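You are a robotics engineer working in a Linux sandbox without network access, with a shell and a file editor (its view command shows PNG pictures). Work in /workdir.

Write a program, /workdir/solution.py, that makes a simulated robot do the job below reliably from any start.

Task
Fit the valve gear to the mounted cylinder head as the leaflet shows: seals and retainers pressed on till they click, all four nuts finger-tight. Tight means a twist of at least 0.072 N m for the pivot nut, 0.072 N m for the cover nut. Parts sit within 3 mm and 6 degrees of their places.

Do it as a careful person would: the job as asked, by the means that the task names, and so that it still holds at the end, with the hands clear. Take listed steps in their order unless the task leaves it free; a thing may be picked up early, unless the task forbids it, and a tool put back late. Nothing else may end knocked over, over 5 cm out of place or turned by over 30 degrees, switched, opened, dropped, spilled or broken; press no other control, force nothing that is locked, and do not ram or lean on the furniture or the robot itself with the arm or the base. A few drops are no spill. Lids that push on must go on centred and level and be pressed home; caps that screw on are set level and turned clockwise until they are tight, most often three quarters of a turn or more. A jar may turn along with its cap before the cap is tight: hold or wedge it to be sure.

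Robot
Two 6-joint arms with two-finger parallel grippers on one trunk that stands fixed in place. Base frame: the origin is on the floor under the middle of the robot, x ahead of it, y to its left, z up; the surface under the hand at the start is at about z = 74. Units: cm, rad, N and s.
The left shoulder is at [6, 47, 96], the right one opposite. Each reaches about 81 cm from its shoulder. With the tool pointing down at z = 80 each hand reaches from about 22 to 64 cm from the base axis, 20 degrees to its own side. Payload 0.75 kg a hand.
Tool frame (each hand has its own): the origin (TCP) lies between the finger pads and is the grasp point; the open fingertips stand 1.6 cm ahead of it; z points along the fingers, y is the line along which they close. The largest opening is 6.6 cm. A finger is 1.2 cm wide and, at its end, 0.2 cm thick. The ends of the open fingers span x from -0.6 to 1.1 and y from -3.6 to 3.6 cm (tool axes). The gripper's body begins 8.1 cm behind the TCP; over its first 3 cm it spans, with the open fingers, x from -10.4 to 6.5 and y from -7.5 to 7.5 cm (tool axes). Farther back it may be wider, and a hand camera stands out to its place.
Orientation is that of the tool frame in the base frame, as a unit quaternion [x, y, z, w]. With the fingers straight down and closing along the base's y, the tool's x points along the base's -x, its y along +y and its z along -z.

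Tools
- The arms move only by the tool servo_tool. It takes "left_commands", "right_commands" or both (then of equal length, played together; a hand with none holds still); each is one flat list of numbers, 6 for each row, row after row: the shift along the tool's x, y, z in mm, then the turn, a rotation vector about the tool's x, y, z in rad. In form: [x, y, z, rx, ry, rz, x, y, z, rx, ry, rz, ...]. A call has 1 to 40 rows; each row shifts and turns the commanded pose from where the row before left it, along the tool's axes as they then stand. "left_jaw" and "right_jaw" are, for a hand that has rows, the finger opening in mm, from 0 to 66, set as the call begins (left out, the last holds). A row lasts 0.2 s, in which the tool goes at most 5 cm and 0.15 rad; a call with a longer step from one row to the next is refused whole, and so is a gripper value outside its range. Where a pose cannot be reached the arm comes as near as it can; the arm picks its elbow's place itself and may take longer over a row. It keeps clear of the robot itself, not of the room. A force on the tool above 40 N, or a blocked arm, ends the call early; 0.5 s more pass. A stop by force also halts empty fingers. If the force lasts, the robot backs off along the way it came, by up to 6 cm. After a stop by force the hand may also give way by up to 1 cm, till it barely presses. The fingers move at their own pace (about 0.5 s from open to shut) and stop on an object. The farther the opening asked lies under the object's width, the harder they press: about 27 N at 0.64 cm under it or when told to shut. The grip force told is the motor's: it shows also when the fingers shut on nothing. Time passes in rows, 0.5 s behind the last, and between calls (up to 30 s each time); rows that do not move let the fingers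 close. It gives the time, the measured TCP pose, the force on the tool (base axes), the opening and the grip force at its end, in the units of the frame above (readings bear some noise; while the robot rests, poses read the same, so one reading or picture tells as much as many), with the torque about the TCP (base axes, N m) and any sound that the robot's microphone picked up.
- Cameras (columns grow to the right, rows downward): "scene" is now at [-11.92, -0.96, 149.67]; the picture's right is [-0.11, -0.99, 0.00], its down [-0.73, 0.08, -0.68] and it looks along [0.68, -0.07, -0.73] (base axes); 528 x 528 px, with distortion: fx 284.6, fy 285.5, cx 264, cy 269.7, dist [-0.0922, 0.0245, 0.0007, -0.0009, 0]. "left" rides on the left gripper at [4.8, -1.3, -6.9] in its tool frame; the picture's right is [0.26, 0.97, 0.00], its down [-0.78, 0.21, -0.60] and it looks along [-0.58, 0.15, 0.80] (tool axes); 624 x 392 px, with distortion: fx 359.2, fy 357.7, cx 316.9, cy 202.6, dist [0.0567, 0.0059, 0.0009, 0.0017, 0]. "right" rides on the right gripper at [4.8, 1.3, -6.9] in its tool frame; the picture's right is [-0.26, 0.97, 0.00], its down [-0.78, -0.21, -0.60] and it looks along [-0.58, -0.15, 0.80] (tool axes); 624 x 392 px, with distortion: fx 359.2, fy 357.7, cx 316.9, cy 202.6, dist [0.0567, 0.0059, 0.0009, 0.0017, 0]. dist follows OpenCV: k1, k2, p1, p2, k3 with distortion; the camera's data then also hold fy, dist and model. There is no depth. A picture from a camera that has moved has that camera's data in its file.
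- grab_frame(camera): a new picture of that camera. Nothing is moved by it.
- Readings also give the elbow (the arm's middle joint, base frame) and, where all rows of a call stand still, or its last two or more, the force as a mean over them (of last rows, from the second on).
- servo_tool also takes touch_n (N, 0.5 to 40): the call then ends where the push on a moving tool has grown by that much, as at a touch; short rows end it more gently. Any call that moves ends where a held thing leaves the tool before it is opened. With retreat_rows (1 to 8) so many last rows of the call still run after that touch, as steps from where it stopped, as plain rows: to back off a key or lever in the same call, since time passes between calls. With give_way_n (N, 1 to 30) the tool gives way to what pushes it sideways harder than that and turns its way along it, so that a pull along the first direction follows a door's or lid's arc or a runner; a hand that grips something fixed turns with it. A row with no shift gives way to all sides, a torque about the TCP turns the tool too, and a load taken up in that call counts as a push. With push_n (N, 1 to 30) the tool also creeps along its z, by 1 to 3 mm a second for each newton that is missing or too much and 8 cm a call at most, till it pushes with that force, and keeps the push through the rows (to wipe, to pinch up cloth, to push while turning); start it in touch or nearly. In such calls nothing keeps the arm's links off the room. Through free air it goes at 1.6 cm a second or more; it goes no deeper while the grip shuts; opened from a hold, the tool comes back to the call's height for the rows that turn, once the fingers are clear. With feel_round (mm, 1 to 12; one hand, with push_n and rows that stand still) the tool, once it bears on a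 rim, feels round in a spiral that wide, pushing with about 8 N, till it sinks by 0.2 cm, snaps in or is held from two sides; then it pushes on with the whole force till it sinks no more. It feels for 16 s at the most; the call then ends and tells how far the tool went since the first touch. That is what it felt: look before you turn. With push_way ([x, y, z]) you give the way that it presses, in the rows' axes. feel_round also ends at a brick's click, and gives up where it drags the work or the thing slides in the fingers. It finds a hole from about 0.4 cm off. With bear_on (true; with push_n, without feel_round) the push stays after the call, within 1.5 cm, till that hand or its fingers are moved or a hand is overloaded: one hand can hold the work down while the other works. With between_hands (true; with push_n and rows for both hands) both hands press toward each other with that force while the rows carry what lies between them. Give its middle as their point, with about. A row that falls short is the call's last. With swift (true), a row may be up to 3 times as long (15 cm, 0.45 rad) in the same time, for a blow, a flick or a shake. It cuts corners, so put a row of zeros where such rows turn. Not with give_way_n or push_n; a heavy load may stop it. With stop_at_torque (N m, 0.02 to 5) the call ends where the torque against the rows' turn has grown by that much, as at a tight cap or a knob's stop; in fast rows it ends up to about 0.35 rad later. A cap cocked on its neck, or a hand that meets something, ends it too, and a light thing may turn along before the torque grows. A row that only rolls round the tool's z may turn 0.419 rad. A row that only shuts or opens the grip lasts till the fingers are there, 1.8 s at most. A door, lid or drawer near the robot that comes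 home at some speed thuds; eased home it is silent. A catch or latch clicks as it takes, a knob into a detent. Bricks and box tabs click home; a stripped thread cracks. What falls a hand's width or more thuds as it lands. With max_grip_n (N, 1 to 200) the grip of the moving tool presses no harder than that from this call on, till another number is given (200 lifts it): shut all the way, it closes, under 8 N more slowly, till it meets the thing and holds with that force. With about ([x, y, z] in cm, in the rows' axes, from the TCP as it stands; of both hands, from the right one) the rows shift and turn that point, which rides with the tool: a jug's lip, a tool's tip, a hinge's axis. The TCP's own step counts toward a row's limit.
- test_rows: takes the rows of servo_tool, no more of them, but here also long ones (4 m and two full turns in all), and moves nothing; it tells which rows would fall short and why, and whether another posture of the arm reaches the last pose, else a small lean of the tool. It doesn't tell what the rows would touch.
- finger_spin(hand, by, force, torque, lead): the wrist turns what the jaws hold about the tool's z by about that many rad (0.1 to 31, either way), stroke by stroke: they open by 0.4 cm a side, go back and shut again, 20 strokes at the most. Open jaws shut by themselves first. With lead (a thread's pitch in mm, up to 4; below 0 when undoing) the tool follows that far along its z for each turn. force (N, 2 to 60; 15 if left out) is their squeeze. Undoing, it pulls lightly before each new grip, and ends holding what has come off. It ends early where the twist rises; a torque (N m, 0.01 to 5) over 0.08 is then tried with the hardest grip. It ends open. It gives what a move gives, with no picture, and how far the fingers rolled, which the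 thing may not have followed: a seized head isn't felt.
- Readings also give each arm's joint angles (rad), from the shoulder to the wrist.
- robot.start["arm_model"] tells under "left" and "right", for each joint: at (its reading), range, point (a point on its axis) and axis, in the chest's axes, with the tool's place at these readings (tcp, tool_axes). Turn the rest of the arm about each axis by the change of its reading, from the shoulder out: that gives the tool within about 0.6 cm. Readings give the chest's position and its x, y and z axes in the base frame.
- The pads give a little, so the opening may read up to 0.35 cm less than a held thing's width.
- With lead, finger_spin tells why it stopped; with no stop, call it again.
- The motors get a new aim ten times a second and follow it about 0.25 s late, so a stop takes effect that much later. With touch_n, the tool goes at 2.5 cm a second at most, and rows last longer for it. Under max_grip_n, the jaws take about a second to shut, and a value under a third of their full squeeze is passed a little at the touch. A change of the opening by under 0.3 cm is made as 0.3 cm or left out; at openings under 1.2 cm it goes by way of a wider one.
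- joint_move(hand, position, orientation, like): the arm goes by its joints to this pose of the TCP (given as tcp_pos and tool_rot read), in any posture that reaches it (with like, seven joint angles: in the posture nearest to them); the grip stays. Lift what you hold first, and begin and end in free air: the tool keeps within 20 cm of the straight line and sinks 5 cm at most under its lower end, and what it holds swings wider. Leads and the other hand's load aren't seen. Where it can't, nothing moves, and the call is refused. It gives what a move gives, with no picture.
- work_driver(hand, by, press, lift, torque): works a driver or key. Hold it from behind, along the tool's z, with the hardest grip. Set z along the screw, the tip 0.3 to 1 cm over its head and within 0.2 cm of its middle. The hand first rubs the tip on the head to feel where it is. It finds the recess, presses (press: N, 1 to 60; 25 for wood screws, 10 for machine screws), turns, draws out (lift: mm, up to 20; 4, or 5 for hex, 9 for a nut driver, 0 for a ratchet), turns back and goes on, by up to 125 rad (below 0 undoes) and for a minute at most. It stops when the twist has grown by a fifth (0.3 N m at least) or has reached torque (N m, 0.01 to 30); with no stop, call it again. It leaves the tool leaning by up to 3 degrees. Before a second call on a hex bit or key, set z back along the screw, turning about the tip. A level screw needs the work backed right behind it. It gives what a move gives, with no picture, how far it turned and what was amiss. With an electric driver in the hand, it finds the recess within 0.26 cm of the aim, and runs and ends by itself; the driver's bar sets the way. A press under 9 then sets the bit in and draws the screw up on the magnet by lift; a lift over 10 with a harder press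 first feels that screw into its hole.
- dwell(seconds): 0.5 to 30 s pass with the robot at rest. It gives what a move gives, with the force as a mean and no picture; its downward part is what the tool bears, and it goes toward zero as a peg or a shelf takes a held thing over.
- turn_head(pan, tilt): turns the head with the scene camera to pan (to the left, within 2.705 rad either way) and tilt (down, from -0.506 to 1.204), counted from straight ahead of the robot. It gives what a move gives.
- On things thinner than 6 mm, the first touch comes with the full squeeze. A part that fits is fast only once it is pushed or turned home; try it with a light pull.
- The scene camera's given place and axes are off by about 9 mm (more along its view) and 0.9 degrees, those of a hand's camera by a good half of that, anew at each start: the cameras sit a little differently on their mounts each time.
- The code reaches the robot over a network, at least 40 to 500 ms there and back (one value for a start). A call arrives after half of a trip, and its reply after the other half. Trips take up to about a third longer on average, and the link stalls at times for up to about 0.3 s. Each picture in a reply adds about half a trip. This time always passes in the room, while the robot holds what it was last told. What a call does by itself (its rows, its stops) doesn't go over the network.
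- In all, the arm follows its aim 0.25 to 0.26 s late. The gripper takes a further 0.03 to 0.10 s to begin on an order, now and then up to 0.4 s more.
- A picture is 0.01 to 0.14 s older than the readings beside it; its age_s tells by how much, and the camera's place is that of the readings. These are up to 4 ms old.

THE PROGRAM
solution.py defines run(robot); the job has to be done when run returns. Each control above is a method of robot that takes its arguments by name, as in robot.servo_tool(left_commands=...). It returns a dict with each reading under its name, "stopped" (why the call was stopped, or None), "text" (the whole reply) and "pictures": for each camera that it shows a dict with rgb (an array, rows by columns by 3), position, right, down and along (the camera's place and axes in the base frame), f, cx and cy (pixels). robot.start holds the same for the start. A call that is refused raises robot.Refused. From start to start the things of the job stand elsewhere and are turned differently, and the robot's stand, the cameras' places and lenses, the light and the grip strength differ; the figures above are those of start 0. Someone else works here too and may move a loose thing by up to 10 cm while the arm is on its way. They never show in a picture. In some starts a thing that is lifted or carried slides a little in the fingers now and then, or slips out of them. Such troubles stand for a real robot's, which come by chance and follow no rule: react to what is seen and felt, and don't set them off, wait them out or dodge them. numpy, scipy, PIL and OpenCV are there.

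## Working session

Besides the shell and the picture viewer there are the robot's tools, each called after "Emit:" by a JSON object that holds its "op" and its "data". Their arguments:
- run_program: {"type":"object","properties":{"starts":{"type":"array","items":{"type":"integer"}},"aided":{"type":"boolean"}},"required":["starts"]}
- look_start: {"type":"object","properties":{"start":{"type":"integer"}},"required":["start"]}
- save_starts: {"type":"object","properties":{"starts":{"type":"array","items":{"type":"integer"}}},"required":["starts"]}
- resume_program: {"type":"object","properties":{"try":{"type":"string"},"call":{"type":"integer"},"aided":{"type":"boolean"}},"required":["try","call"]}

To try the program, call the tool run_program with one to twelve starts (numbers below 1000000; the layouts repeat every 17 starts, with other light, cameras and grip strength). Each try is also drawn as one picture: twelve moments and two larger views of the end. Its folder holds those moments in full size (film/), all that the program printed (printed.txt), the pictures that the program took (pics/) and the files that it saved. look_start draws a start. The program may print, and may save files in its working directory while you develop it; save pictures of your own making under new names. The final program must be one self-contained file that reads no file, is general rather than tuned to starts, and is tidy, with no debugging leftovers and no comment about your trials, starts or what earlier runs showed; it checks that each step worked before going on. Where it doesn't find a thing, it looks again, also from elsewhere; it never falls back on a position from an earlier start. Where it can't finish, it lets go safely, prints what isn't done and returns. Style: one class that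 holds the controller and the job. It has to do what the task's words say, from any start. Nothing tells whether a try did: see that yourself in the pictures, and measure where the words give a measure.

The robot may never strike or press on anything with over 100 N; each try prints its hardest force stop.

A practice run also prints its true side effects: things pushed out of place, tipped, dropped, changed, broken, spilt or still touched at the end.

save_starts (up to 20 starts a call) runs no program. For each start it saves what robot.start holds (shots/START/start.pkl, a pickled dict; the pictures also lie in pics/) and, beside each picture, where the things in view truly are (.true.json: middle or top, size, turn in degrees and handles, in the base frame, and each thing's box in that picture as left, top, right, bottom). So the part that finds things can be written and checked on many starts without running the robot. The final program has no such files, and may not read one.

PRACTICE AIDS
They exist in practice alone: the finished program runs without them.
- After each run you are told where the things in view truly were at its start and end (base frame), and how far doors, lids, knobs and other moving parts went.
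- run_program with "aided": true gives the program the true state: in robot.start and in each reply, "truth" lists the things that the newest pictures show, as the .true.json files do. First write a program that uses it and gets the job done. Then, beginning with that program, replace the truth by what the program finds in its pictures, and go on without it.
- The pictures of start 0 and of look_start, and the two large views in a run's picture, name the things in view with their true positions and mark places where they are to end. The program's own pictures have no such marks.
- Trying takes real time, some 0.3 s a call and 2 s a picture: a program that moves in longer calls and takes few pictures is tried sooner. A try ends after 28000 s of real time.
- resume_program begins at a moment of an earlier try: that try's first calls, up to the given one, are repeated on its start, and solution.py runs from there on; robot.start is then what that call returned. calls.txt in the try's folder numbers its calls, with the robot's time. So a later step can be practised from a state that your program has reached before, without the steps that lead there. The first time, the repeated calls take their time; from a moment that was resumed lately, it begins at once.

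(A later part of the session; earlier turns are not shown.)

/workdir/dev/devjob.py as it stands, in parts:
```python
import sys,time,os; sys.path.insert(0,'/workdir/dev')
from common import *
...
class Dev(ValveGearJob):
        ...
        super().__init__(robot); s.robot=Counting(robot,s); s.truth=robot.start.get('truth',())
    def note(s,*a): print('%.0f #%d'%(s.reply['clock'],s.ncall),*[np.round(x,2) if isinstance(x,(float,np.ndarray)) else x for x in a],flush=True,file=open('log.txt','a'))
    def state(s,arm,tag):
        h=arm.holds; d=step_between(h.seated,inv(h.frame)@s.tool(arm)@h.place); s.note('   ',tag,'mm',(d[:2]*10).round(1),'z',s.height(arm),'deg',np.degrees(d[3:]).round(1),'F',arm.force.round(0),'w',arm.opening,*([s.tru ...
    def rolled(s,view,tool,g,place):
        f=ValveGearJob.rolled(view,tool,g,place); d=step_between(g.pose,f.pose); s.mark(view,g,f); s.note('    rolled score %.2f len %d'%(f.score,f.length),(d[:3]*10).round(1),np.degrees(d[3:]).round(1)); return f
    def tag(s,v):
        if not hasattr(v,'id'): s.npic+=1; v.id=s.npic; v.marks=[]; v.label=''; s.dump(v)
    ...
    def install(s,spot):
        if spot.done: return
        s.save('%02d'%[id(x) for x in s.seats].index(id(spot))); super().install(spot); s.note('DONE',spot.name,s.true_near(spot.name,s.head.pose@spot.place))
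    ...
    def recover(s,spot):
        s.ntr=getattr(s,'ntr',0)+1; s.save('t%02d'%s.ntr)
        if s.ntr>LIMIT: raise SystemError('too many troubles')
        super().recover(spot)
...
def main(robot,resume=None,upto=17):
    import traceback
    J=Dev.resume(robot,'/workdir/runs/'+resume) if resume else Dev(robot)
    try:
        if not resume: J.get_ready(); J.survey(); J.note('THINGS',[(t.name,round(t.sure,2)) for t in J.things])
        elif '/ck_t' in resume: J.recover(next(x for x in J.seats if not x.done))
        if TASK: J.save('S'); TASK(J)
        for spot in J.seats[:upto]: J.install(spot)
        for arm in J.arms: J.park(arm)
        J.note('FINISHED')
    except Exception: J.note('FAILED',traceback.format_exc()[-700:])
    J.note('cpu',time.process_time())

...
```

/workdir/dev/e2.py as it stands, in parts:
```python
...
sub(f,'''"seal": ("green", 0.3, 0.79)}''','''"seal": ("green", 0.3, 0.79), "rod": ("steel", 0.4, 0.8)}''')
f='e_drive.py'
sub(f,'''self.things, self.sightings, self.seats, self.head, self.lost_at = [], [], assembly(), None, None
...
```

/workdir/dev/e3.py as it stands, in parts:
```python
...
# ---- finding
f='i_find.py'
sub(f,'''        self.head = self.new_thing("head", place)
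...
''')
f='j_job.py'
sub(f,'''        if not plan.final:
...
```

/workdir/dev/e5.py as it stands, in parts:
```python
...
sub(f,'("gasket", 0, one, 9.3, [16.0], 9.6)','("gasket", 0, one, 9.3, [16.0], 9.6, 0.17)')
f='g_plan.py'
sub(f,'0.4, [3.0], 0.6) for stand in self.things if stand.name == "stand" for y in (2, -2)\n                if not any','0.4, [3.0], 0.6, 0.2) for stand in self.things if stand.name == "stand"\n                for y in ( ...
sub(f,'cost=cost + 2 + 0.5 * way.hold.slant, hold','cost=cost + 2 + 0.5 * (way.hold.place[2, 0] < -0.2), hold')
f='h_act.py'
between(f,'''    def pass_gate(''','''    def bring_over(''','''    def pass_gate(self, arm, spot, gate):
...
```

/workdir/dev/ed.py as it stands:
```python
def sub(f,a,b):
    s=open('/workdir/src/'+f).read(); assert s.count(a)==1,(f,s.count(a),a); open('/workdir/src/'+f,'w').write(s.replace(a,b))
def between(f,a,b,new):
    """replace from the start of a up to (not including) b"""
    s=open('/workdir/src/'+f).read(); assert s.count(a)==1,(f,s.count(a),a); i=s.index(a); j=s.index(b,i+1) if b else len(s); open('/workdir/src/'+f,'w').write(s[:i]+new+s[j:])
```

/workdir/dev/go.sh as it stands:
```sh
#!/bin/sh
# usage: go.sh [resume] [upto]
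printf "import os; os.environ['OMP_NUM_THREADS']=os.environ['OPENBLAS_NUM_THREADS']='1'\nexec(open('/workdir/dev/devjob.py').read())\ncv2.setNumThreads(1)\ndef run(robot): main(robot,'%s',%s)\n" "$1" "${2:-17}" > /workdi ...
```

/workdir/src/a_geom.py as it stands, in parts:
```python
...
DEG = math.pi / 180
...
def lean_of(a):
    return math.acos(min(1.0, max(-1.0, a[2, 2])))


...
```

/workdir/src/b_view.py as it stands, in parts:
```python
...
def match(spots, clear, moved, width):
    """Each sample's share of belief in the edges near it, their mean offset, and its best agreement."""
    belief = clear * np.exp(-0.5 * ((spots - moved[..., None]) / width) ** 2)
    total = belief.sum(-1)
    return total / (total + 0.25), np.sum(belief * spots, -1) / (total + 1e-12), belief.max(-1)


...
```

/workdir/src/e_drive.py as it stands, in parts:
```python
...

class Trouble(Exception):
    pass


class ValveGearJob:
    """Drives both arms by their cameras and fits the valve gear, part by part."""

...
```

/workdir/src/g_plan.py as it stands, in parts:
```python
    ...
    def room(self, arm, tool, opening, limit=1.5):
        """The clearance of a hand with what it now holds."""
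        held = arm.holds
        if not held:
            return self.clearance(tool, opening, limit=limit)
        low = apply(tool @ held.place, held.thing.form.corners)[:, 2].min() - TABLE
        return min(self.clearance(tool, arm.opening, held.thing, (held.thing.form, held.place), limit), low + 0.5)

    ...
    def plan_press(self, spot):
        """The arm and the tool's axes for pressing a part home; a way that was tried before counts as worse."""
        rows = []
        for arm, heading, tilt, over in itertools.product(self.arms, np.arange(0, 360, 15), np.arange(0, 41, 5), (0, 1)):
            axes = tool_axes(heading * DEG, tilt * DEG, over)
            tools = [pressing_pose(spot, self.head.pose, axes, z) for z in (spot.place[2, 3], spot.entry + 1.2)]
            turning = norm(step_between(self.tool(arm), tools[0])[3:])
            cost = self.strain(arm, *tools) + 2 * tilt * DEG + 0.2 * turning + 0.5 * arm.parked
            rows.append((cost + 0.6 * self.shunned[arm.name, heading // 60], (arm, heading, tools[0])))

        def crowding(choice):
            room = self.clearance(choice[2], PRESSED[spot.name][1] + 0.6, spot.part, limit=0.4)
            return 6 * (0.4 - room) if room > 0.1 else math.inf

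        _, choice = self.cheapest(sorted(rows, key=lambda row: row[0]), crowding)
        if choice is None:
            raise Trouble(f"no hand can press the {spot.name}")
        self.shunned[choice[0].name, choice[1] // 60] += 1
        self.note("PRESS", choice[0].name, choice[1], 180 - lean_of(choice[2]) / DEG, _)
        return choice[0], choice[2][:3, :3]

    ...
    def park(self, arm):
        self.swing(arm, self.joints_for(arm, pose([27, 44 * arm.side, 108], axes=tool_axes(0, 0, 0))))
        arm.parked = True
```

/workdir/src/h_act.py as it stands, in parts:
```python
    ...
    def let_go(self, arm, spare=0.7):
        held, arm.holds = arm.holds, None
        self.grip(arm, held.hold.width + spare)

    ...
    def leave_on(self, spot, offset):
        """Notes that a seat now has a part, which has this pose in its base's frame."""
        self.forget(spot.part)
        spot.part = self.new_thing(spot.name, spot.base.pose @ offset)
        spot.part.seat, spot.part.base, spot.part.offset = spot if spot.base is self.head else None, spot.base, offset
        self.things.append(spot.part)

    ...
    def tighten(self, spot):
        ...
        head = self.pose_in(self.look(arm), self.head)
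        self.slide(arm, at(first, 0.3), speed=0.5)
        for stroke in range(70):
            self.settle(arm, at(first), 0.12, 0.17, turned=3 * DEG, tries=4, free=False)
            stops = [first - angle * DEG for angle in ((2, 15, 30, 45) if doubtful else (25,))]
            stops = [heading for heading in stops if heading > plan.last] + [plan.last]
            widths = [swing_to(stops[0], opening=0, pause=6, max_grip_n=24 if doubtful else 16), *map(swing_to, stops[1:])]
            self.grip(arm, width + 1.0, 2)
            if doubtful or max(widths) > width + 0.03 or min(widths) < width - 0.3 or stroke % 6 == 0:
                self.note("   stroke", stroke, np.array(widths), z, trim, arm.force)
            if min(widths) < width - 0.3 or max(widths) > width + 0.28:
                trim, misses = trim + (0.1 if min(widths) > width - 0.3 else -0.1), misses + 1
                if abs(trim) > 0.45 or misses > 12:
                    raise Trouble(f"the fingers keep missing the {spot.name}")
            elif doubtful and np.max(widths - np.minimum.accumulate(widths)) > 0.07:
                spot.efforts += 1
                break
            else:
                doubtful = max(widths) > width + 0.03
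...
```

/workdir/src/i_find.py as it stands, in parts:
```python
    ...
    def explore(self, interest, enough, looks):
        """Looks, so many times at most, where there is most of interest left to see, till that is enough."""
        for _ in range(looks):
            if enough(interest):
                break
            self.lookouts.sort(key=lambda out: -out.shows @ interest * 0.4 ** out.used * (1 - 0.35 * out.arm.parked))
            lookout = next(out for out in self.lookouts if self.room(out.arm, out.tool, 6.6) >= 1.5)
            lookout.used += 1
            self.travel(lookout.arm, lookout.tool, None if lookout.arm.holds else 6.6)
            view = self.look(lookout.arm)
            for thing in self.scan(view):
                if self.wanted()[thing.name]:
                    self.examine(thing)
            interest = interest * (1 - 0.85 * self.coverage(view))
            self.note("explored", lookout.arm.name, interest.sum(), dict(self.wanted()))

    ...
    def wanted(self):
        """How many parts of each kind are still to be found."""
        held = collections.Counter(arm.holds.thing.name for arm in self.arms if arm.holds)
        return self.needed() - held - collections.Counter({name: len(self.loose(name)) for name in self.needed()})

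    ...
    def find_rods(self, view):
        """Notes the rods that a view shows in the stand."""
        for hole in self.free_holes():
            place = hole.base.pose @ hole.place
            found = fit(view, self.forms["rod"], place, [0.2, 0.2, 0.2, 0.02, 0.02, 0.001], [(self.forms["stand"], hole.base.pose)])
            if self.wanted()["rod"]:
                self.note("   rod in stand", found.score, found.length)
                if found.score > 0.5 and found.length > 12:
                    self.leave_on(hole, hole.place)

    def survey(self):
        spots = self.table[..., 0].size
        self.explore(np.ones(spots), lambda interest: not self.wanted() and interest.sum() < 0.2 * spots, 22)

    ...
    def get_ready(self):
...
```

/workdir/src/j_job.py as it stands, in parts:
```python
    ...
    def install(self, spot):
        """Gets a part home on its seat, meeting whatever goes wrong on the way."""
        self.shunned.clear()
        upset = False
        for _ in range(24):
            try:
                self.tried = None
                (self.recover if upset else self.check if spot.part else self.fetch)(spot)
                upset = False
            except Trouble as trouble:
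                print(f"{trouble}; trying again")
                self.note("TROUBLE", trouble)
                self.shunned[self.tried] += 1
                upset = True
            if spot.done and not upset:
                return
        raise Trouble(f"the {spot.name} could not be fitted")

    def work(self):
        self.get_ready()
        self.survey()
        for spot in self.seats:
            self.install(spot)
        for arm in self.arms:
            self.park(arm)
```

```bash
cd /workdir; python3 - <<'E'
import sys; sys.path.insert(0,'/workdir/dev')
from ed import *
between('j_job.py','    def work(self):',None,'''    def work(self):
        self.get_ready()
        try:
            self.survey()
        except SETBACKS as trouble:
            print(f"{trouble}; going on with what has been found")
        for spot in self.seats:
            self.install(spot)

    def withdraw(self):
        """Leaves what is still held on the bench, takes the hands away and tells what is not done."""
        undone = [spot for spot in self.seats if not spot.done]
        for _ in range(3):
            try:
                if undone and self.head:
                    self.recover(undone[0])
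                for arm in self.arms:
                    self.park(arm)
                break
            except SETBACKS as trouble:
                print(trouble)
        for arm in self.arms:
            if arm.holds:
                self.let_go(arm)
        print("not done: " + ", ".join(spot.name for spot in undone) if undone else "the valve gear is fitted")


def run(robot):
    job = ValveGearJob(robot)
    try:
        job.work()
    except SETBACKS as trouble:
        print(trouble)
    job.withdraw()
''')
sub('j_job.py','''            except Trouble as trouble:
                print(f"{trouble}; trying again")
                self.note("TROUBLE", trouble)
''','''            except SETBACKS as trouble:
                print(f"{trouble}; trying again")
                self.note("TROUBLE", trouble)
''')
sub('e_drive.py','''class Trouble(Exception):
    pass
''','''class Trouble(Exception):
    """A step did not go as planned."""


SETBACKS = (Trouble, ValueError, LookupError, cv2.error)
''')
sub('i_find.py','''            lookout = next(out for out in self.lookouts if self.room(out.arm, out.tool, 6.6) >= 1.5)
''','''            lookout = next((out for out in self.lookouts if self.room(out.arm, out.tool, 6.6) >= 1.5), None)
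            if lookout is None:
                break
''')
sub('g_plan.py','''180 - lean_of(choice[2]) / DEG, _)''','''180 - lean_of(choice[2]) / DEG)''')
sub('h_act.py','''            if doubtful or max(widths) > width + 0.03 or min(widths) < width - 0.3 or stroke % 6 == 0:
                self.note("   stroke", stroke, np.array(widths), z, trim, arm.force)
''','''            self.stroked(stroke, widths, width, doubtful, z, trim, arm)
''')
sub('i_find.py','''            if self.wanted()["rod"]:
                self.note("   rod in stand", found.score, found.length)
                if found.score > 0.5 and found.length > 12:
                    self.leave_on(hole, hole.place)
''','''            if self.wanted()["rod"] and found.score > 0.5 and found.length > 12:
                self.leave_on(hole, hole.place)
''')
s=open('/workdir/dev/devjob.py').read()
s=s.replace("    def tag(s,v):","""    def stroked(s,stroke,widths,width,doubtful,z,trim,arm):
        if doubtful or max(widths)>width+.03 or min(widths)<width-.3 or stroke%6==0: s.note('   stroke',stroke,np.array(widths),z,trim,arm.force)
    def tag(s,v):""")
s=s.replace("    def note(s,*a): print(","    def note(s,*a):\n        if a[0]=='TROUBLE' and not isinstance(a[1],Trouble): import traceback; a+=('BUG',traceback.format_exc()[-600:])\n        print(")
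s=s.replace("        for arm in J.arms: J.park(arm)\n        J.note('FINISHED')","        if upto<17: [J.park(arm) for arm in J.arms]\n        else: J.withdraw()\n        J.note('FINISHED')")
open('/workdir/dev/devjob.py','w').write(s)
E
cat > dev/build.py <<'E'
import glob,re,sys
head='''"""Fits the valve gear to the cylinder head, step by step as the leaflet shows.

The parts are found by fitting their shapes to the edges in the pictures. Every sighting also corrects what the
arms' readings miss. Each part is taken and seated by sight, and is inspected before the next step begins.
"""
'''
text=''.join(open(f).read() for f in sorted(glob.glob('/workdir/src/*.py')))
lines=[l for l in text.split('\n') if not re.match(r'\s*self\.(note|state|show_plan|inspected|stroked)\(',l)]
out=head+'\n'.join(lines)
compile(out,'solution','exec')
open(sys.argv[1] if len(sys.argv)>1 else '/workdir/solution.py','w').write(out)
print(len(lines),'lines')
E
python3 dev/build.py /tmp/final.py; python3 -m pyflakes /tmp/final.py 2>&1 | head; awk 'length>130' /tmp/final.py | wc -l; grep -n 'true_near\|truth' /tmp/final.py; dev/go.sh; cat solution.py; df -h /workdir | tail -1; du -sh runs
```

```text
2504 lines
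python3.13: No module named pyflakes
6
import os; os.environ['OMP_NUM_THREADS']=os.environ['OPENBLAS_NUM_THREADS']='1'
exec(open('/workdir/dev/devjob.py').read())
cv2.setNumThreads(1)
def run(robot): main(robot,'',17)
/dev/vda        252G   12G   70G  14% /
9.9G	runs
```

```bash
cd /workdir; rm -rf runs/00* runs/01[0-9]_*/pics runs/02[0-7]_*/pics; python3 dev/build.py
```

```text
2504 lines
```

Emit:
{"op": "run_program", "data": {"starts": [68]}}

```text
start 68: the program ran to its end; ended at 2402 s after 1129 calls; force stops 2, the hardest at 40 N; side effects: none; picture: runs/044_start68/film.png
truly, at the start (base frame, cm): valve spring middle [29.8, 29.0, 75.5], turned 35.0 degrees; push rod middle [35.5, 21.0, 79.8], turned -90.0 degrees; rocker arm middle [25.1, -30.4, 74.5], turned 128.0 degrees; valve spring middle [39.3, -17.7, 75.5], turned -2.0 degrees; push rod middle [35.5, 17.0, 79.8], turned -90.0 degrees; rocker arm middle [32.1, -10.5, 74.5], turned -69.0 degrees; guide plate middle [32.9, -32.7, 74.8], turned 180.0 degrees; cork gasket middle [47.6, -27.0, 74.6], turned -92.0 degrees; rocker cover middle [45.6, 18.8, 77.5], turned 89.0 degrees; stem seal middle [36.9, 26.8, 74.4], turned 13.0 degrees; spring retainer middle [30.5, 2.7, 74.4], turned -173.0 degrees; spring retainer middle [24.7, -36.7, 74.4], turned -62.0 degrees; pivot nut middle [51.7, 8.1, 74.6], turned 44.0 degrees; pivot nut middle [30.3, 20.6, 74.6], turned -176.0 degrees; cover nut middle [55.9, -16.1, 74.5], turned -88.0 degrees; cover nut middle [40.4, 7.4, 74.5], turned 50.0 degrees
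truly, at the end (base frame, cm): cork gasket middle [45.0, -3.1, 83.5], turned -90.0 degrees; rocker cover middle [45.0, -3.0, 87.1], turned -90.0 degrees; cover nut middle [45.1, -8.7, 89.6], turned -138.0 degrees; cover nut middle [45.1, 2.7, 89.6], turned -179.0 degrees; steel plate middle [32.5, 50.0, 74.9], turned -90.0 degrees; bronze bush middle [33.5, 40.0, 74.6], turned -90.0 degrees; orange banded socket middle [26.3, -55.5, 75.5], turned -90.0 degrees; pink banded socket middle [31.7, -58.3, 75.5], turned -90.0 degrees; thrust washer middle [40.5, 40.0, 74.9], turned -90.0 degrees; green banded socket middle [26.3, -61.1, 75.5], turned -90.0 degrees; yellow banded socket middle [31.7, -63.9, 75.5], turned -90.0 degrees; steel plate middle [32.5, 63.5, 74.9], turned -90.0 degrees; black banded socket middle [26.3, -66.7, 75.5], turned -90.0 degrees; clutch hub middle [48.5, 48.8, 76.1], turned -90.0 degrees; white banded socket middle [31.7, -69.5, 75.5], turned -90.0 degrees; clutch basket middle [48.5, 63.5, 75.7], turned -90.0 degrees
the cover nut has left the fingers; trying again
the valve gear is fitted
```

View /workdir/runs/044_start68/film.png

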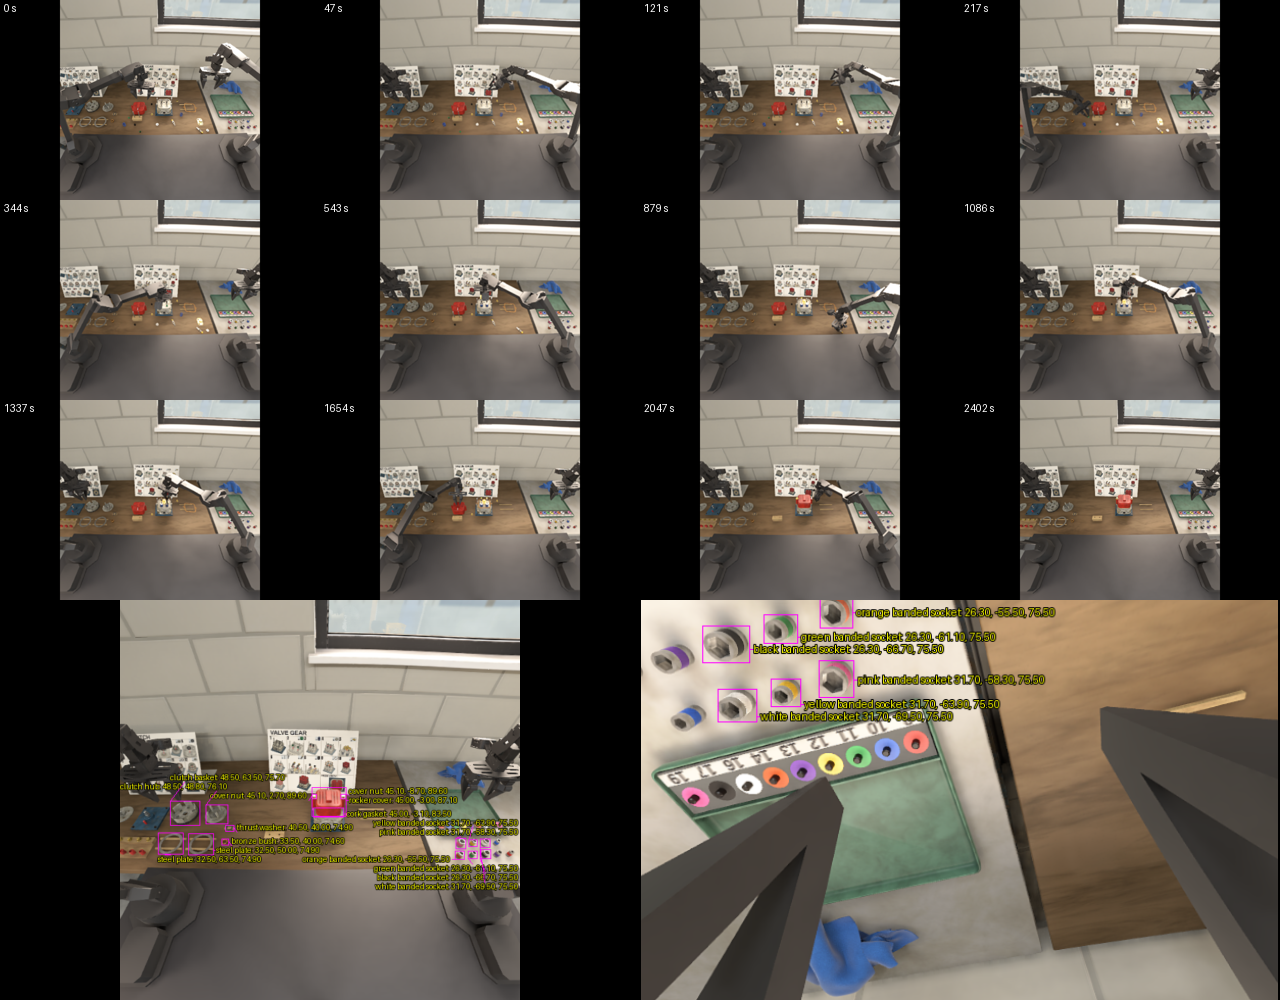

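```bash
cd /workdir; ls runs/044_start68; cat runs/044_start68/printed.txt; ls runs/044_start68/pics | wc -l; dev/go.sh
```

```text
calls.txt
film
film.png
pics
printed.txt
solution.py
the cover nut has left the fingers; trying again
the valve gear is fitted
344
```

```bash
cd /workdir; ls -l --time-style=full-iso runs/044_start68 runs/043_start39/log.txt| cut -c30-; ls -l --time-style=full-iso runs/044_start68/pics | sed -n '2p;100p;$p' | cut -c30-; uptime
```

```text
 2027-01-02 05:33:37.098026234 +0000 runs/043_start39/log.txt



565 1970-01-01 00:00:00.000000000 +0000 calls.txt
096 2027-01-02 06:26:48.992771829 +0000 film
239 1970-01-01 00:00:00.000000000 +0000 film.png
384 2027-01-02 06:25:42.726160612 +0000 pics
 74 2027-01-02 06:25:46.208363205 +0000 printed.txt
957 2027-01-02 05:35:44.448904984 +0000 solution.py
72 1970-01-01 00:00:00.000000000 +0000 000_left.json
72 1970-01-01 00:00:00.000000000 +0000 165_left.json
93 1970-01-01 00:00:00.000000000 +0000 938_left.png
 06:27:18 up 19:00,  0 users,  load average: 0.00, 0.00, 0.00
```

Emit:
{"op": "run_program", "data": {"starts": [69,70,71,72,73,75,76,77,81,82,83,84], "aided": true}}

```text
start 69: the program ran to its end; ended at 2279 s after 1035 calls; force stops 0; side effects: none; picture: runs/045_start69/film.png
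truly, at the start (base frame, cm): valve spring middle [51.9, 42.9, 75.5], turned -59.0 degrees; push rod middle [40.5, 46.0, 79.8], turned -90.0 degrees; rocker arm middle [61.1, 20.9, 74.5], turned -23.0 degrees; valve spring middle [56.6, 32.1, 75.5], turned -82.0 degrees; push rod middle [40.5, 42.0, 79.8], turned -90.0 degrees; rocker arm middle [43.0, 12.2, 74.5], turned 61.0 degrees; guide plate middle [41.6, -10.5, 74.8], turned 54.0 degrees; cork gasket middle [53.8, 4.4, 74.6], turned -90.0 degrees; rocker cover middle [58.9, 55.0, 77.5], turned 114.0 degrees; stem seal middle [38.3, 30.4, 74.4], turned -51.0 degrees; stem seal middle [43.6, 51.2, 74.4], turned -107.0 degrees; spring retainer middle [37.4, 23.0, 74.4], turned -61.0 degrees; spring retainer middle [33.8, 0.2, 74.4], turned -149.0 degrees; pivot nut middle [53.1, 36.5, 74.6], turned -144.0 degrees; pivot nut middle [31.6, 50.8, 74.6], turned -122.0 degrees; cover nut middle [28.1, -7.2, 74.5], turned 135.0 degrees
truly, at the end (base frame, cm): rocker cover middle [50.1, 22.0, 87.1], turned -90.0 degrees; cover nut middle [50.1, 16.3, 89.6], turned -149.0 degrees; cover nut middle [50.1, 27.7, 89.6], turned -69.0 degrees; black banded socket middle [31.3, -41.7, 75.5], turned -90.0 degrees; green banded socket middle [31.3, -36.1, 75.5], turned -90.0 degrees; white banded socket middle [36.7, -44.5, 75.5], turned -90.0 degrees; yellow banded socket middle [36.7, -38.9, 75.5], turned -90.0 degrees; orange banded socket middle [31.3, -30.5, 75.5], turned -90.0 degrees; pink banded socket middle [36.7, -33.3, 75.5], turned -90.0 degrees; call-out tray middle [54.5, -42.0, 75.4], turned -90.0 degrees; bronze bush middle [38.5, 65.0, 74.6], turned -90.0 degrees; thrust washer middle [45.5, 65.0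, 74.9], turned -90.0 degrees
the valve gear is fitted

start 70: the program ran to its end; ended at 3328 s after 1527 calls; force stops 0; side effects: none; picture: runs/045_start70/film.png
truly, at the start (base frame, cm): valve spring middle [42.4, 9.1, 75.5], turned -89.0 degrees; push rod middle [45.5, 26.0, 79.8], turned -90.0 degrees; rocker arm middle [37.8, 4.5, 74.5], turned -4.0 degrees; valve spring middle [41.9, -7.3, 75.5], turned 105.0 degrees; push rod middle [45.5, 22.0, 79.8], turned -90.0 degrees; rocker arm middle [51.4, -30.7, 74.5], turned -79.0 degrees; guide plate middle [41.8, -31.5, 74.8], turned 102.0 degrees; cork gasket middle [57.5, -20.3, 74.8], turned -90.0 degrees; rocker cover middle [55.2, 30.9, 77.5], turned 113.0 degrees; stem seal middle [44.3, 14.4, 74.4], turned -127.0 degrees; stem seal middle [45.9, -23.6, 74.4], turned -63.0 degrees; spring retainer middle [45.8, -17.8, 74.4], turned 3.0 degrees; spring retainer middle [50.0, 16.3, 74.4], turned -53.0 degrees; pivot nut middle [34.1, 22.8, 74.6], turned -113.0 degrees; pivot nut middle [55.4, 14.8, 74.6], turned -173.0 degrees; cover nut middle [48.1, -5.7, 74.5], turned 26.0 degrees
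truly, at the end (base frame, cm): cork gasket middle [55.0, 1.9, 83.5], turned -90.0 degrees; rocker cover middle [55.0, 2.0, 87.1], turned -90.0 degrees; cover nut middle [55.1, -3.7, 89.6], turned 110.0 degrees; cover nut middle [55.1, 7.7, 89.6], turned 140.0 degrees; orange banded socket middle [36.3, -50.5, 75.5], turned -90.0 degrees; green banded socket middle [36.3, -56.1, 75.5], turned -90.0 degrees; pink banded socket middle [41.7, -53.3, 75.5], turned -90.0 degrees; bronze bush middle [43.5, 45.0, 74.6], turned -90.0 degrees; steel plate middle [42.5, 55.0, 74.9], turned -90.0 degrees; black banded socket middle [36.3, -61.7, 75.5], turned -90.0 degrees; yellow banded socket middle [41.7, -58.9, 75.5], turned -90.0 degrees; thrust washer middle [50.5, 45.0, 74.9], turned -90.0 degrees; white banded socket middle [41.7, -64.5, 75.5], turned -90.0 degrees; steel plate middle [42.5, 68.5, 74.9], turned -90.0 degrees
the plate does not go on; trying again
the valve gear is fitted

start 71: the program ran to its end; ended at 52 s after 19 calls; force stops 0; side effects: none; picture: runs/045_start71/film.png
truly, at the start (base frame, cm): valve spring middle [42.1, 21.4, 75.5], turned 133.0 degrees; push rod middle [45.5, 31.0, 79.8], turned -90.0 degrees; rocker arm middle [42.9, -8.7, 74.5], turned -100.0 degrees; valve spring middle [50.3, 24.3, 75.5], turned 180.0 degrees; push rod middle [45.5, 27.0, 79.8], turned -90.0 degrees; rocker arm middle [34.6, -14.0, 74.5], turned 160.0 degrees; guide plate middle [45.1, -17.8, 74.8], turned -97.0 degrees; cork gasket middle [57.9, -8.9, 74.6], turned -88.0 degrees; rocker cover middle [60.5, 37.1, 77.5], turned 82.0 degrees; stem seal middle [62.9, 21.1, 74.4], turned -48.0 degrees; stem seal middle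 [37.0, -0.1, 74.4], turned -59.0 degrees; spring retainer middle [45.1, -3.5, 74.4], turned -38.0 degrees; spring retainer middle [34.9, 4.9, 74.4], turned -174.0 degrees; pivot nut middle [35.3, -21.7, 74.6], turned 163.0 degrees; cover nut middle [58.6, 21.1, 74.5], turned -6.0 degrees; cover nut middle [40.9, 11.9, 74.5], turned -40.0 degrees
truly, at the end (base frame, cm): valve spring middle [42.1, 21.4, 75.5], turned 133.0 degrees; push rod middle [45.5, 31.0, 79.8], turned -90.0 degrees; rocker arm middle [42.9, -8.7, 74.5], turned -100.0 degrees; valve spring middle [50.3, 24.3, 75.5], turned 180.0 degrees; push rod middle [45.5, 27.0, 79.8], turned -90.0 degrees; rocker arm middle [34.6, -14.0, 74.5], turned 160.0 degrees; guide plate middle [45.1, -17.8, 74.8], turned -97.0 degrees; cork gasket middle [57.9, -8.9, 74.6], turned -88.0 degrees; rocker cover middle [60.5, 37.1, 77.5], turned 82.0 degrees; stem seal middle [62.9, 21.1, 74.4], turned -48.0 degrees; spring retainer middle [45.1, -3.5, 74.4], turned -38.0 degrees; spring retainer middle [34.9, 4.9, 74.4], turned -174.0 degrees; pivot nut middle [53.4, 16.1, 74.6], turned -165.0 degrees; pivot nut middle [35.3, -21.7, 74.6], turned 163.0 degrees; cover nut middle [58.6, 21.1, 74.5], turned -6.0 degrees; orange banded socket middle [36.3, -45.5, 75.5], turned -90.0 degrees

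start 72: the program ran to its end; ended at 2221 s after 807 calls; force stops 0; side effects: none; picture: runs/045_start72/film.png
truly, at the start (base frame, cm): valve spring middle [31.4, 24.4, 75.5], turned 92.0 degrees; push rod middle [40.5, 31.0, 79.8], turned -90.0 degrees; rocker arm middle [28.6, 1.9, 74.5], turned 4.0 degrees; valve spring middle [47.2, 16.1, 75.5], turned -112.0 degrees; push rod middle [40.5, 27.0, 79.8], turned -90.0 degrees; rocker arm middle [44.3, -7.1, 74.5], turned -13.0 degrees; guide plate middle [39.8, 0.5, 74.8], turned -10.0 degrees; cork gasket middle [56.0, -9.4, 74.6], turned -88.0 degrees; rocker cover middle [57.7, 36.0, 77.5], turned -26.0 degrees; stem seal middle [32.3, 28.9, 74.4], turned 76.0 degrees; stem seal middle [39.3, -23.4, 74.4], turned -28.0 degrees; spring retainer middle [61.4, 4.8, 74.4], turned 159.0 degrees; spring retainer middle [38.6, 14.7, 74.4], turned -39.0 degrees; pivot nut middle [61.2, 17.7, 74.6], turned 8.0 degrees; pivot nut middle [38.1, 22.3, 74.6], turned -36.0 degrees; cover nut middle [37.6, -17.5, 74.5], turned -139.0 degrees
truly, at the end (base frame, cm): valve spring middle [47.8, 9.2, 83.9], turned -37.0 degrees; rocker arm middle [28.6, 1.9, 74.5], turned 4.0 degrees; valve spring middle [47.8, 4.8, 83.9], turned -32.0 degrees; push rod middle [40.4, 26.8, 77.7], turned -111.0 degrees; rocker arm middle [44.3, -7.1, 74.5], turned -13.0 degrees; guide plate middle [51.6, 7.0, 84.2], turned -89.0 degrees; cork gasket middle [56.0, -9.4, 74.6], turned -88.0 degrees; rocker cover middle [57.7, 36.0, 77.5], turned -26.0 degrees; spring retainer middle [47.8, 4.8, 85.6], turned 142.0 degrees; spring retainer middle [47.8, 9.2, 85.6], turned -39.0 degrees; cover nut middle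 [37.6, -17.5, 74.5], turned -139.0 degrees; bronze bush middle [38.5, 50.0, 74.6], turned -90.0 degrees; thrust washer middle [45.5, 50.0, 74.9], turned -90.0 degrees; orange banded socket middle [31.3, -45.5, 75.5], turned -90.0 degrees; green banded socket middle [31.3, -51.1, 75.5], turned -90.0 degrees; pink banded socket middle [36.7, -48.3, 75.5], turned -90.0 degrees
the rod has left the fingers; trying again
the fingers missed the rod; trying again
the fingers missed the rod; trying again
the rod is nowhere to be seen; trying again
the rod is nowhere to be seen; trying again
the rod is nowhere to be seen; trying again
the fingers missed the rod; trying again
the rod is nowhere to be seen; trying again
the fingers missed the rod; trying again
the fingers missed the rod; trying again
the arm was stopped on its way; trying again
the rod is nowhere to be seen; trying again
the fingers missed the rod; trying again

start 73: the program ran to its end; ended at 2907 s after 1064 calls; force stops 0; side effects: none; picture: runs/045_start73/film.png
truly, at the start (base frame, cm): valve spring middle [36.0, -7.3, 75.5], turned -175.0 degrees; push rod middle [35.5, 16.0, 79.8], turned -90.0 degrees; rocker arm middle [30.0, -2.5, 74.5], turned -83.0 degrees; valve spring middle [33.2, -17.7, 75.5], turned -102.0 degrees; push rod middle [35.5, 12.0, 79.8], turned -90.0 degrees; rocker arm middle [38.0, -39.2, 74.5], turned 59.0 degrees; guide plate middle [34.8, -25.9, 74.8], turned 20.0 degrees; cork gasket middle [54.2, -30.1, 74.6], turned -79.0 degrees; rocker cover middle [51.0, 21.9, 77.5], turned 98.0 degrees; stem seal middle [55.9, -17.9, 74.4], turned 151.0 degrees; stem seal middle [42.0, 3.8, 74.4], turned 114.0 degrees; spring retainer middle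 [42.5, -17.4, 74.4], turned 98.0 degrees; spring retainer middle [40.8, 10.6, 74.4], turned 61.0 degrees; pivot nut middle [37.6, -0.5, 74.6], turned -116.0 degrees; pivot nut middle [47.7, 1.5, 74.6], turned -92.0 degrees; cover nut middle [30.4, -8.6, 74.5], turned -5.0 degrees
truly, at the end (base frame, cm): valve spring middle [42.8, -5.8, 83.9], turned 177.0 degrees; push rod middle [47.9, -5.7, 81.0], turned -76.0 degrees; guide plate middle [46.6, -8.0, 84.2], turned -89.0 degrees; cork gasket middle [45.2, -8.0, 83.5], turned 90.0 degrees; rocker cover middle [45.2, -8.1, 87.1], turned -90.0 degrees; stem seal middle [42.8, -5.8, 83.4], turned -146.0 degrees; cover nut middle [45.1, -13.7, 89.6], turned -70.0 degrees; cover nut middle [45.1, -2.3, 89.6], turned 50.0 degrees; steel plate middle [32.5, 45.0, 74.9], turned -90.0 degrees; bronze bush middle [33.5, 35.0, 74.6], turned -90.0 degrees; steel plate middle [32.5, 58.5, 74.9], turned -90.0 degrees; orange banded socket middle [26.3, -60.5, 75.5], turned -90.0 degrees; thrust washer middle [40.5, 35.0, 74.9], turned -90.0 degrees; pink banded socket middle [31.7, -63.3, 75.5], turned -90.0 degrees; green banded socket middle [26.3, -66.1, 75.5], turned -90.0 degrees; clutch hub middle [48.5, 43.8, 76.1], turned -90.0 degrees
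the spring is no longer where it was; trying again
the gasket lies otherwise than it seemed from afar; trying again
the gasket does not go on; trying again
the gasket has left the fingers; trying again
the valve gear is fitted

start 75: the program ran to its end; ended at 3116 s after 1275 calls; force stops 0; side effects: none; picture: runs/045_start75/film.png
truly, at the start (base frame, cm): valve spring middle [31.2, 12.3, 75.5], turned -40.0 degrees; push rod middle [40.5, 16.0, 79.8], turned -90.0 degrees; rocker arm middle [37.3, 0.5, 74.5], turned 121.0 degrees; valve spring middle [33.1, 24.3, 75.5], turned 173.0 degrees; push rod middle [40.5, 12.0, 79.8], turned -90.0 degrees; rocker arm middle [37.3, -42.1, 74.5], turned 113.0 degrees; guide plate middle [36.8, -20.9, 74.8], turned 93.0 degrees; cork gasket middle [53.0, -29.3, 74.9], turned -86.0 degrees; rocker cover middle [56.1, 16.5, 77.5], turned 155.0 degrees; stem seal middle [51.6, 2.3, 74.4], turned -61.0 degrees; spring retainer middle [41.0, -28.0, 74.4], turned -61.0 degrees; spring retainer middle [62.8, -29.6, 74.4], turned -79.0 degrees; pivot nut middle [29.8, -16.3, 74.6], turned 87.0 degrees; cover nut middle [48.0, -41.1, 74.5], turned 1.0 degrees; cover nut middle [60.0, -19.2, 74.5], turned -100.0 degrees; bronze bush middle [38.5, 35.0, 74.6], turned -90.0 degrees
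truly, at the end (base frame, cm): rocker cover middle [50.1, -8.1, 87.1], turned -90.0 degrees; cover nut middle [50.1, -13.7, 89.6], turned -134.0 degrees; cover nut middle [50.1, -2.3, 89.6], turned -63.0 degrees; steel plate middle [37.5, 45.0, 74.9], turned -90.0 degrees; bronze bush middle [38.5, 35.0, 74.6], turned -90.0 degrees; orange banded socket middle [31.3, -60.5, 75.5], turned -90.0 degrees; steel plate middle [37.5, 58.5, 74.9], turned -90.0 degrees; thrust washer middle [45.5, 35.0, 74.9], turned -90.0 degrees; pink banded socket middle [36.7, -63.3, 75.5], turned -90.0 degrees; green banded socket middle [31.3, -66.1, 75.5], turned -90.0 degrees; yellow banded socket middle [36.7, -68.9, 75.5], turned -90.0 degrees; clutch hub middle [53.5, 43.8, 76.1], turned -90.0 degrees; black banded socket middle [31.3, -71.7, 75.5], turned -90.0 degrees; clutch basket middle [53.5, 58.5, 75.7], turned -90.0 degrees
the fingers missed the gasket; trying again
the arm was stopped on its way; trying again
the cover nut has left the fingers; trying again
the valve gear is fitted

start 76: the program ran to its end; ended at 1382 s after 543 calls; force stops 0; side effects: none; picture: runs/045_start76/film.png
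truly, at the start (base frame, cm): valve spring middle [36.9, -6.8, 75.5], turned 85.0 degrees; push rod middle [40.5, 26.0, 79.8], turned -90.0 degrees; rocker arm middle [59.0, -1.1, 74.5], turned -19.0 degrees; valve spring middle [30.6, 8.4, 75.5], turned 4.0 degrees; push rod middle [40.5, 22.0, 79.8], turned -90.0 degrees; rocker arm middle [31.3, -12.9, 74.5], turned -125.0 degrees; guide plate middle [42.6, -22.6, 74.8], turned 68.0 degrees; cork gasket middle [53.7, -14.7, 74.6], turned -97.0 degrees; rocker cover middle [52.7, 30.1, 77.5], turned 173.0 degrees; stem seal middle [41.8, -9.8, 74.4], turned 124.0 degrees; spring retainer middle [49.9, 13.0, 74.4], turned -84.0 degrees; spring retainer middle [34.1, 3.4, 74.4], turned 57.0 degrees; pivot nut middle [38.7, 11.3, 74.6], turned -110.0 degrees; pivot nut middle [26.9, -23.1, 74.6], turned -158.0 degrees; cover nut middle [39.9, 0.6, 74.5], turned 15.0 degrees; cover nut middle [57.7, 12.1, 74.5], turned 98.0 degrees
truly, at the end (base frame, cm): valve spring middle [47.8, -0.2, 83.9], turned 137.0 degrees; push rod middle [52.9, 4.2, 81.0], turned 120.0 degrees; rocker arm middle [59.1, -1.2, 74.5], turned -23.0 degrees; valve spring middle [47.8, 4.2, 83.9], turned -135.0 degrees; push rod middle [53.3, -13.9, 74.9], turned 135.0 degrees; rocker arm middle [50.5, 4.3, 86.7], turned -89.0 degrees; guide plate middle [51.6, 2.0, 84.2], turned -91.0 degrees; cork gasket middle [53.7, -14.7, 74.7], turned -97.0 degrees; rocker cover middle [52.7, 30.1, 77.5], turned 173.0 degrees; stem seal middle [47.8, 4.2, 83.4], turned -158.0 degrees; spring retainer middle [47.8, 4.2, 85.6], turned -97.0 degrees; spring retainer middle [47.8, -0.2, 85.6], turned 47.0 degrees; pivot nut middle [26.9, -23.1, 74.6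], turned -158.0 degrees; cover nut middle [39.9, 0.6, 74.5], turned 15.0 degrees; valve gear leaflet middle [79.1, 5.2, 87.3], turned -82.0 degrees; orange banded socket middle [31.3, -50.5, 75.5], turned -90.0 degrees
the retainer is no longer where it was; trying again
no hand can take the rocker; trying again
no hand can take the rocker; trying again
no hand can take the rocker; trying again
no hand can take the rocker; trying again
no hand can take the rocker; trying again
no hand can take the rocker; trying again
no hand can take the rocker; trying again
no hand can take the rocker; trying again
no hand can take the rocker; trying again
no hand can take the rocker; trying again
no hand can take the rocker; trying again
no hand can take the rocker; trying again

start 77: the program ran to its end; ended at 2983 s after 1364 calls; force stops 0; side effects: none; picture: runs/045_start77/film.png
truly, at the start (base frame, cm): valve spring middle [58.4, 25.1, 75.5], turned -152.0 degrees; push rod middle [45.5, 21.0, 79.8], turned -90.0 degrees; rocker arm middle [47.4, -18.2, 74.5], turned -61.0 degrees; valve spring middle [46.5, -6.0, 75.5], turned 61.0 degrees; push rod middle [45.5, 17.0, 79.8], turned -90.0 degrees; rocker arm middle [35.4, -18.7, 74.5], turned -147.0 degrees; guide plate middle [47.1, -37.1, 74.8], turned 7.0 degrees; cork gasket middle [58.6, -20.8, 74.6], turned -95.0 degrees; rocker cover middle [62.2, 10.8, 77.5], turned 21.0 degrees; stem seal middle [42.0, 4.2, 74.4], turned -93.0 degrees; spring retainer middle [49.8, -26.1, 74.4], turned 98.0 degrees; pivot nut middle [67.6, -17.3, 74.6], turned -28.0 degrees; pivot nut middle [46.4, -13.1, 74.6], turned -161.0 degrees; cover nut middle [49.7, 11.0, 74.5], turned 45.0 degrees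; steel plate middle [42.5, 63.5, 74.9], turned -90.0 degrees; steel plate middle [42.5, 50.0, 74.9], turned -90.0 degrees
truly, at the end (base frame, cm): rocker cover middle [55.1, -3.0, 87.1], turned -90.0 degrees; cover nut middle [55.1, -8.7, 89.6], turned 41.0 degrees; orange banded socket middle [36.3, -55.5, 75.5], turned -90.0 degrees; steel plate middle [42.5, 50.0, 74.9], turned -90.0 degrees; bronze bush middle [43.5, 40.0, 74.6], turned -90.0 degrees; green banded socket middle [36.3, -61.1, 75.5], turned -90.0 degrees; pink banded socket middle [41.7, -58.3, 75.5], turned -90.0 degrees; black banded socket middle [36.3, -66.7, 75.5], turned -90.0 degrees; thrust washer middle [50.5, 40.0, 74.9], turned -90.0 degrees; yellow banded socket middle [41.7, -63.9, 75.5], turned -90.0 degrees; steel plate middle [42.5, 63.5, 74.9], turned -90.0 degrees; white banded socket middle [41.7, -69.5, 75.5], turned -90.0 degrees
the pivot nut lies otherwise than it seemed from afar; trying again
the valve gear is fitted

start 81: the program ran to its end; ended at 2521 s after 1163 calls; force stops 0; side effects: none; picture: runs/045_start81/film.png
truly, at the start (base frame, cm): valve spring middle [36.3, 4.8, 75.5], turned -177.0 degrees; push rod middle [40.5, 31.0, 79.8], turned -90.0 degrees; rocker arm middle [62.6, -16.7, 74.5], turned 6.0 degrees; valve spring middle [49.5, -1.7, 75.5], turned -79.0 degrees; push rod middle [40.5, 27.0, 79.8], turned -90.0 degrees; rocker arm middle [37.4, -27.8, 74.5], turned 175.0 degrees; guide plate middle [33.8, -6.0, 74.8], turned -93.0 degrees; cork gasket middle [53.5, -12.4, 74.9], turned -92.0 degrees; rocker cover middle [55.2, 21.6, 77.5], turned -173.0 degrees; stem seal middle [54.3, -2.6, 74.4],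 turned -68.0 degrees; spring retainer middle [40.1, -1.5, 74.4], turned -5.0 degrees; spring retainer middle [35.7, 10.8, 74.4], turned 2.0 degrees; pivot nut middle [34.1, 18.0, 74.6], turned -108.0 degrees; pivot nut middle [34.6, 29.3, 74.6], turned 127.0 degrees; cover nut middle [41.4, -5.7, 74.5], turned 28.0 degrees; cover nut middle [45.5, -18.0, 74.5], turned 176.0 degrees
truly, at the end (base frame, cm): rocker cover middle [50.1, 7.1, 87.1], turned -90.0 degrees; cover nut middle [50.1, 1.3, 89.6], turned -4.0 degrees; orange banded socket middle [31.3, -45.5, 75.5], turned -90.0 degrees; green banded socket middle [31.3, -51.1, 75.5], turned -90.0 degrees; pink banded socket middle [36.7, -48.3, 75.5], turned -90.0 degrees; yellow banded socket middle [36.7, -53.9, 75.5], turned -90.0 degrees; black banded socket middle [31.3, -56.7, 75.5], turned -90.0 degrees; bronze bush middle [38.5, 50.0, 74.6], turned -90.0 degrees; white banded socket middle [36.7, -59.5, 75.5], turned -90.0 degrees; thrust washer middle [45.5, 50.0, 74.9], turned -90.0 degrees; steel plate middle [37.5, 60.0, 74.9], turned -90.0 degrees; call-out tray middle [54.5, -57.0, 75.4], turned -90.0 degrees; clutch hub middle [53.5, 58.8, 76.1], turned -90.0 degrees
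the rocker is no longer where it was; trying again
the cover nut has left the fingers; trying again
the valve gear is fitted

start 82: the program ran to its end; ended at 4032 s after 1539 calls; force stops 0; side effects: none; picture: runs/045_start82/film.png
truly, at the start (base frame, cm): valve spring middle [29.4, 8.1, 75.5], turned 132.0 degrees; push rod middle [40.5, 6.0, 79.8], turned -90.0 degrees; rocker arm middle [34.2, -20.8, 74.5], turned -120.0 degrees; valve spring middle [48.1, -7.9, 75.5], turned 53.0 degrees; push rod middle [40.5, 2.0, 79.8], turned -90.0 degrees; rocker arm middle [49.2, -26.6, 74.5], turned -96.0 degrees; guide plate middle [34.9, -31.8, 74.8], turned -104.0 degrees; cork gasket middle [56.3, -41.2, 74.6], turned -87.0 degrees; rocker cover middle [55.0, 6.9, 77.5], turned 168.0 degrees; stem seal middle [35.2, -1.4, 74.4], turned -1.0 degrees; stem seal middle [62.2, -3.0, 74.4], turned 153.0 degrees; spring retainer middle [35.5, -8.0, 74.4], turned 168.0 degrees; spring retainer middle [32.8, -40.9, 74.4], turned 66.0 degrees; pivot nut middle [41.8, -21.9, 74.6], turned -177.0 degrees; cover nut middle [59.0, -28.9, 74.5], turned 122.0 degrees; cover nut middle [58.7, -6.9, 74.5], turned -1.0 degrees
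truly, at the end (base frame, cm): cork gasket middle [50.2, -17.9, 83.5], turned 90.0 degrees; rocker cover middle [50.1, -18.0, 87.1], turned -90.0 degrees; cover nut middle [50.1, -12.3, 89.6], turned -123.0 degrees; steel plate middle [37.5, 48.5, 74.9], turned -90.0 degrees; steel plate middle [37.5, 35.0, 74.9], turned -90.0 degrees; bronze bush middle [38.5, 25.0, 74.6], turned -90.0 degrees; orange banded socket middle [31.3, -70.5, 75.5], turned -90.0 degrees; thrust washer middle [45.5, 25.0, 74.9], turned -90.0 degrees; clutch basket middle [53.5, 48.5, 75.7], turned -90.0 degrees; clutch hub middle [53.5, 33.8, 76.1], turned -90.0 degrees; pink banded socket middle [36.7, -73.3, 75.5], turned -90.0 degrees
the spring has left the fingers; trying again
the spring is no longer where it was; trying again
the fingers missed the rod; trying again
the rod is not on its seat; trying again
the valve gear is fitted

start 83: the program ran to its end; ended at 1841 s after 695 calls; force stops 1, the hardest at 42 N; side effects: none; picture: runs/045_start83/film.png
truly, at the start (base frame, cm): valve spring middle [43.8, 36.5, 75.5], turned 99.0 degrees; push rod middle [40.5, 46.0, 79.8], turned -90.0 degrees; rocker arm middle [34.6, 32.9, 74.5], turned 141.0 degrees; valve spring middle [37.9, -2.1, 75.5], turned 116.0 degrees; push rod middle [40.5, 42.0, 79.8], turned -90.0 degrees; rocker arm middle [31.8, 23.1, 74.5], turned 15.0 degrees; guide plate middle [45.7, -10.7, 74.8], turned -171.0 degrees; cork gasket middle [52.9, 1.0, 74.9], turned -90.0 degrees; rocker cover middle [58.1, 50.9, 77.5], turned -116.0 degrees; stem seal middle [39.1, 9.6, 74.4], turned -145.0 degrees; stem seal middle [34.2, 39.6, 74.4], turned 158.0 degrees; spring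 retainer middle [29.6, 10.5, 74.4], turned 154.0 degrees; spring retainer middle [43.7, 11.1, 74.4], turned 57.0 degrees; pivot nut middle [41.1, 27.1, 74.6], turned -132.0 degrees; pivot nut middle [49.2, 12.4, 74.6], turned -179.0 degrees; cover nut middle [60.0, 14.2, 74.5], turned 25.0 degrees
truly, at the end (base frame, cm): push rod middle [35.7, 46.4, 76.3], turned -92.0 degrees; rocker arm middle [34.6, 32.9, 74.5], turned 141.0 degrees; valve spring middle [47.8, 19.8, 83.9], turned 148.0 degrees; rocker arm middle [31.8, 23.1, 74.5], turned 15.0 degrees; guide plate middle [51.6, 22.1, 84.2], turned -89.0 degrees; cork gasket middle [52.9, 1.0, 74.9], turned -90.0 degrees; rocker cover middle [58.1, 50.9, 77.5], turned -116.0 degrees; pivot nut middle [41.1, 27.1, 74.6], turned -132.0 degrees; cover nut middle [32.4, 49.5, 74.5], turned 85.0 degrees; steel plate middle [37.5, 75.0, 74.9], turned -90.0 degrees; clutch hub middle [53.5, 73.8, 76.1], turned -90.0 degrees; black banded socket middle [31.3, -41.7, 75.5], turned -90.0 degrees; green banded socket middle [31.3, -36.1, 75.5], turned -90.0 degrees; white banded socket middle [36.7, -44.5, 75.5], turned -90.0 degrees; yellow banded socket middle [36.7, -38.9, 75.5], turned -90.0 degrees; orange banded socket middle [31.3, -30.5, 75.5], turned -90.0 degrees
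the fingers missed the seal; trying again
the retainer does not show between the fingers; trying again
the retainer is no longer where it was; trying again
the fingers missed the rod; trying again
the fingers missed the rod; trying again
the rod is no longer where it was; trying again
the rod is no longer where it was; trying again
the rod is no longer where it was; trying again
the rod is no longer where it was; trying again
the rod is no longer where it was; trying again
the arm was stopped on its way; trying again
the robot refused a call (it found no way there; nothing moved); trying again
the rod is no longer where it was; trying again
the rod is no longer where it was; trying again
the rod is no longer where it was; trying again

start 84: the program ran to its end; ended at 3927 s after 1933 calls; force stops 0; side effects: none; picture: runs/045_start84/film.png
truly, at the start (base frame, cm): valve spring middle [41.9, 0.5, 75.5], turned -28.0 degrees; push rod middle [45.5, 21.0, 79.8], turned -90.0 degrees; rocker arm middle [38.3, 10.9, 74.5], turned 111.0 degrees; valve spring middle [42.9, -7.1, 75.5], turned -98.0 degrees; push rod middle [45.5, 17.0, 79.8], turned -90.0 degrees; rocker arm middle [51.6, 8.1, 74.5], turned 87.0 degrees; guide plate middle [37.5, -18.2, 74.8], turned -120.0 degrees; cork gasket middle [58.1, -25.2, 74.6], turned -92.0 degrees; rocker cover middle [59.3, 17.0, 77.5], turned 13.0 degrees; stem seal middle [40.7, 28.5, 74.4], turned -76.0 degrees; stem seal middle [48.3, -7.8, 74.4], turned -90.0 degrees; spring retainer middle [40.8, -38.7, 74.4], turned 116.0 degrees; spring retainer middle [31.6, -8.6, 74.4], turned 114.0 degrees; pivot nut middle [35.2, 2.1, 74.6], turned 70.0 degrees; pivot nut middle [49.8, 28.9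, 74.6], turned -113.0 degrees; cover nut middle [44.0, -20.8, 74.5], turned -101.0 degrees
truly, at the end (base frame, cm): cork gasket middle [55.1, -3.0, 86.1], turned -90.0 degrees; rocker cover middle [55.0, -3.0, 91.0], turned -90.0 degrees; valve gear leaflet middle [76.0, -13.5, 87.3], turned -89.0 degrees; steel plate middle [42.5, 50.0, 74.9], turned -90.0 degrees; bronze bush middle [43.5, 40.0, 74.6], turned -90.0 degrees; thrust washer middle [50.5, 40.0, 74.9], turned -90.0 degrees; steel plate middle [42.5, 63.5, 74.9], turned -90.0 degrees
the fingers missed the rocker; trying again
the gasket is caught where no hand can take it; trying again
the cover does not go on; trying again
```

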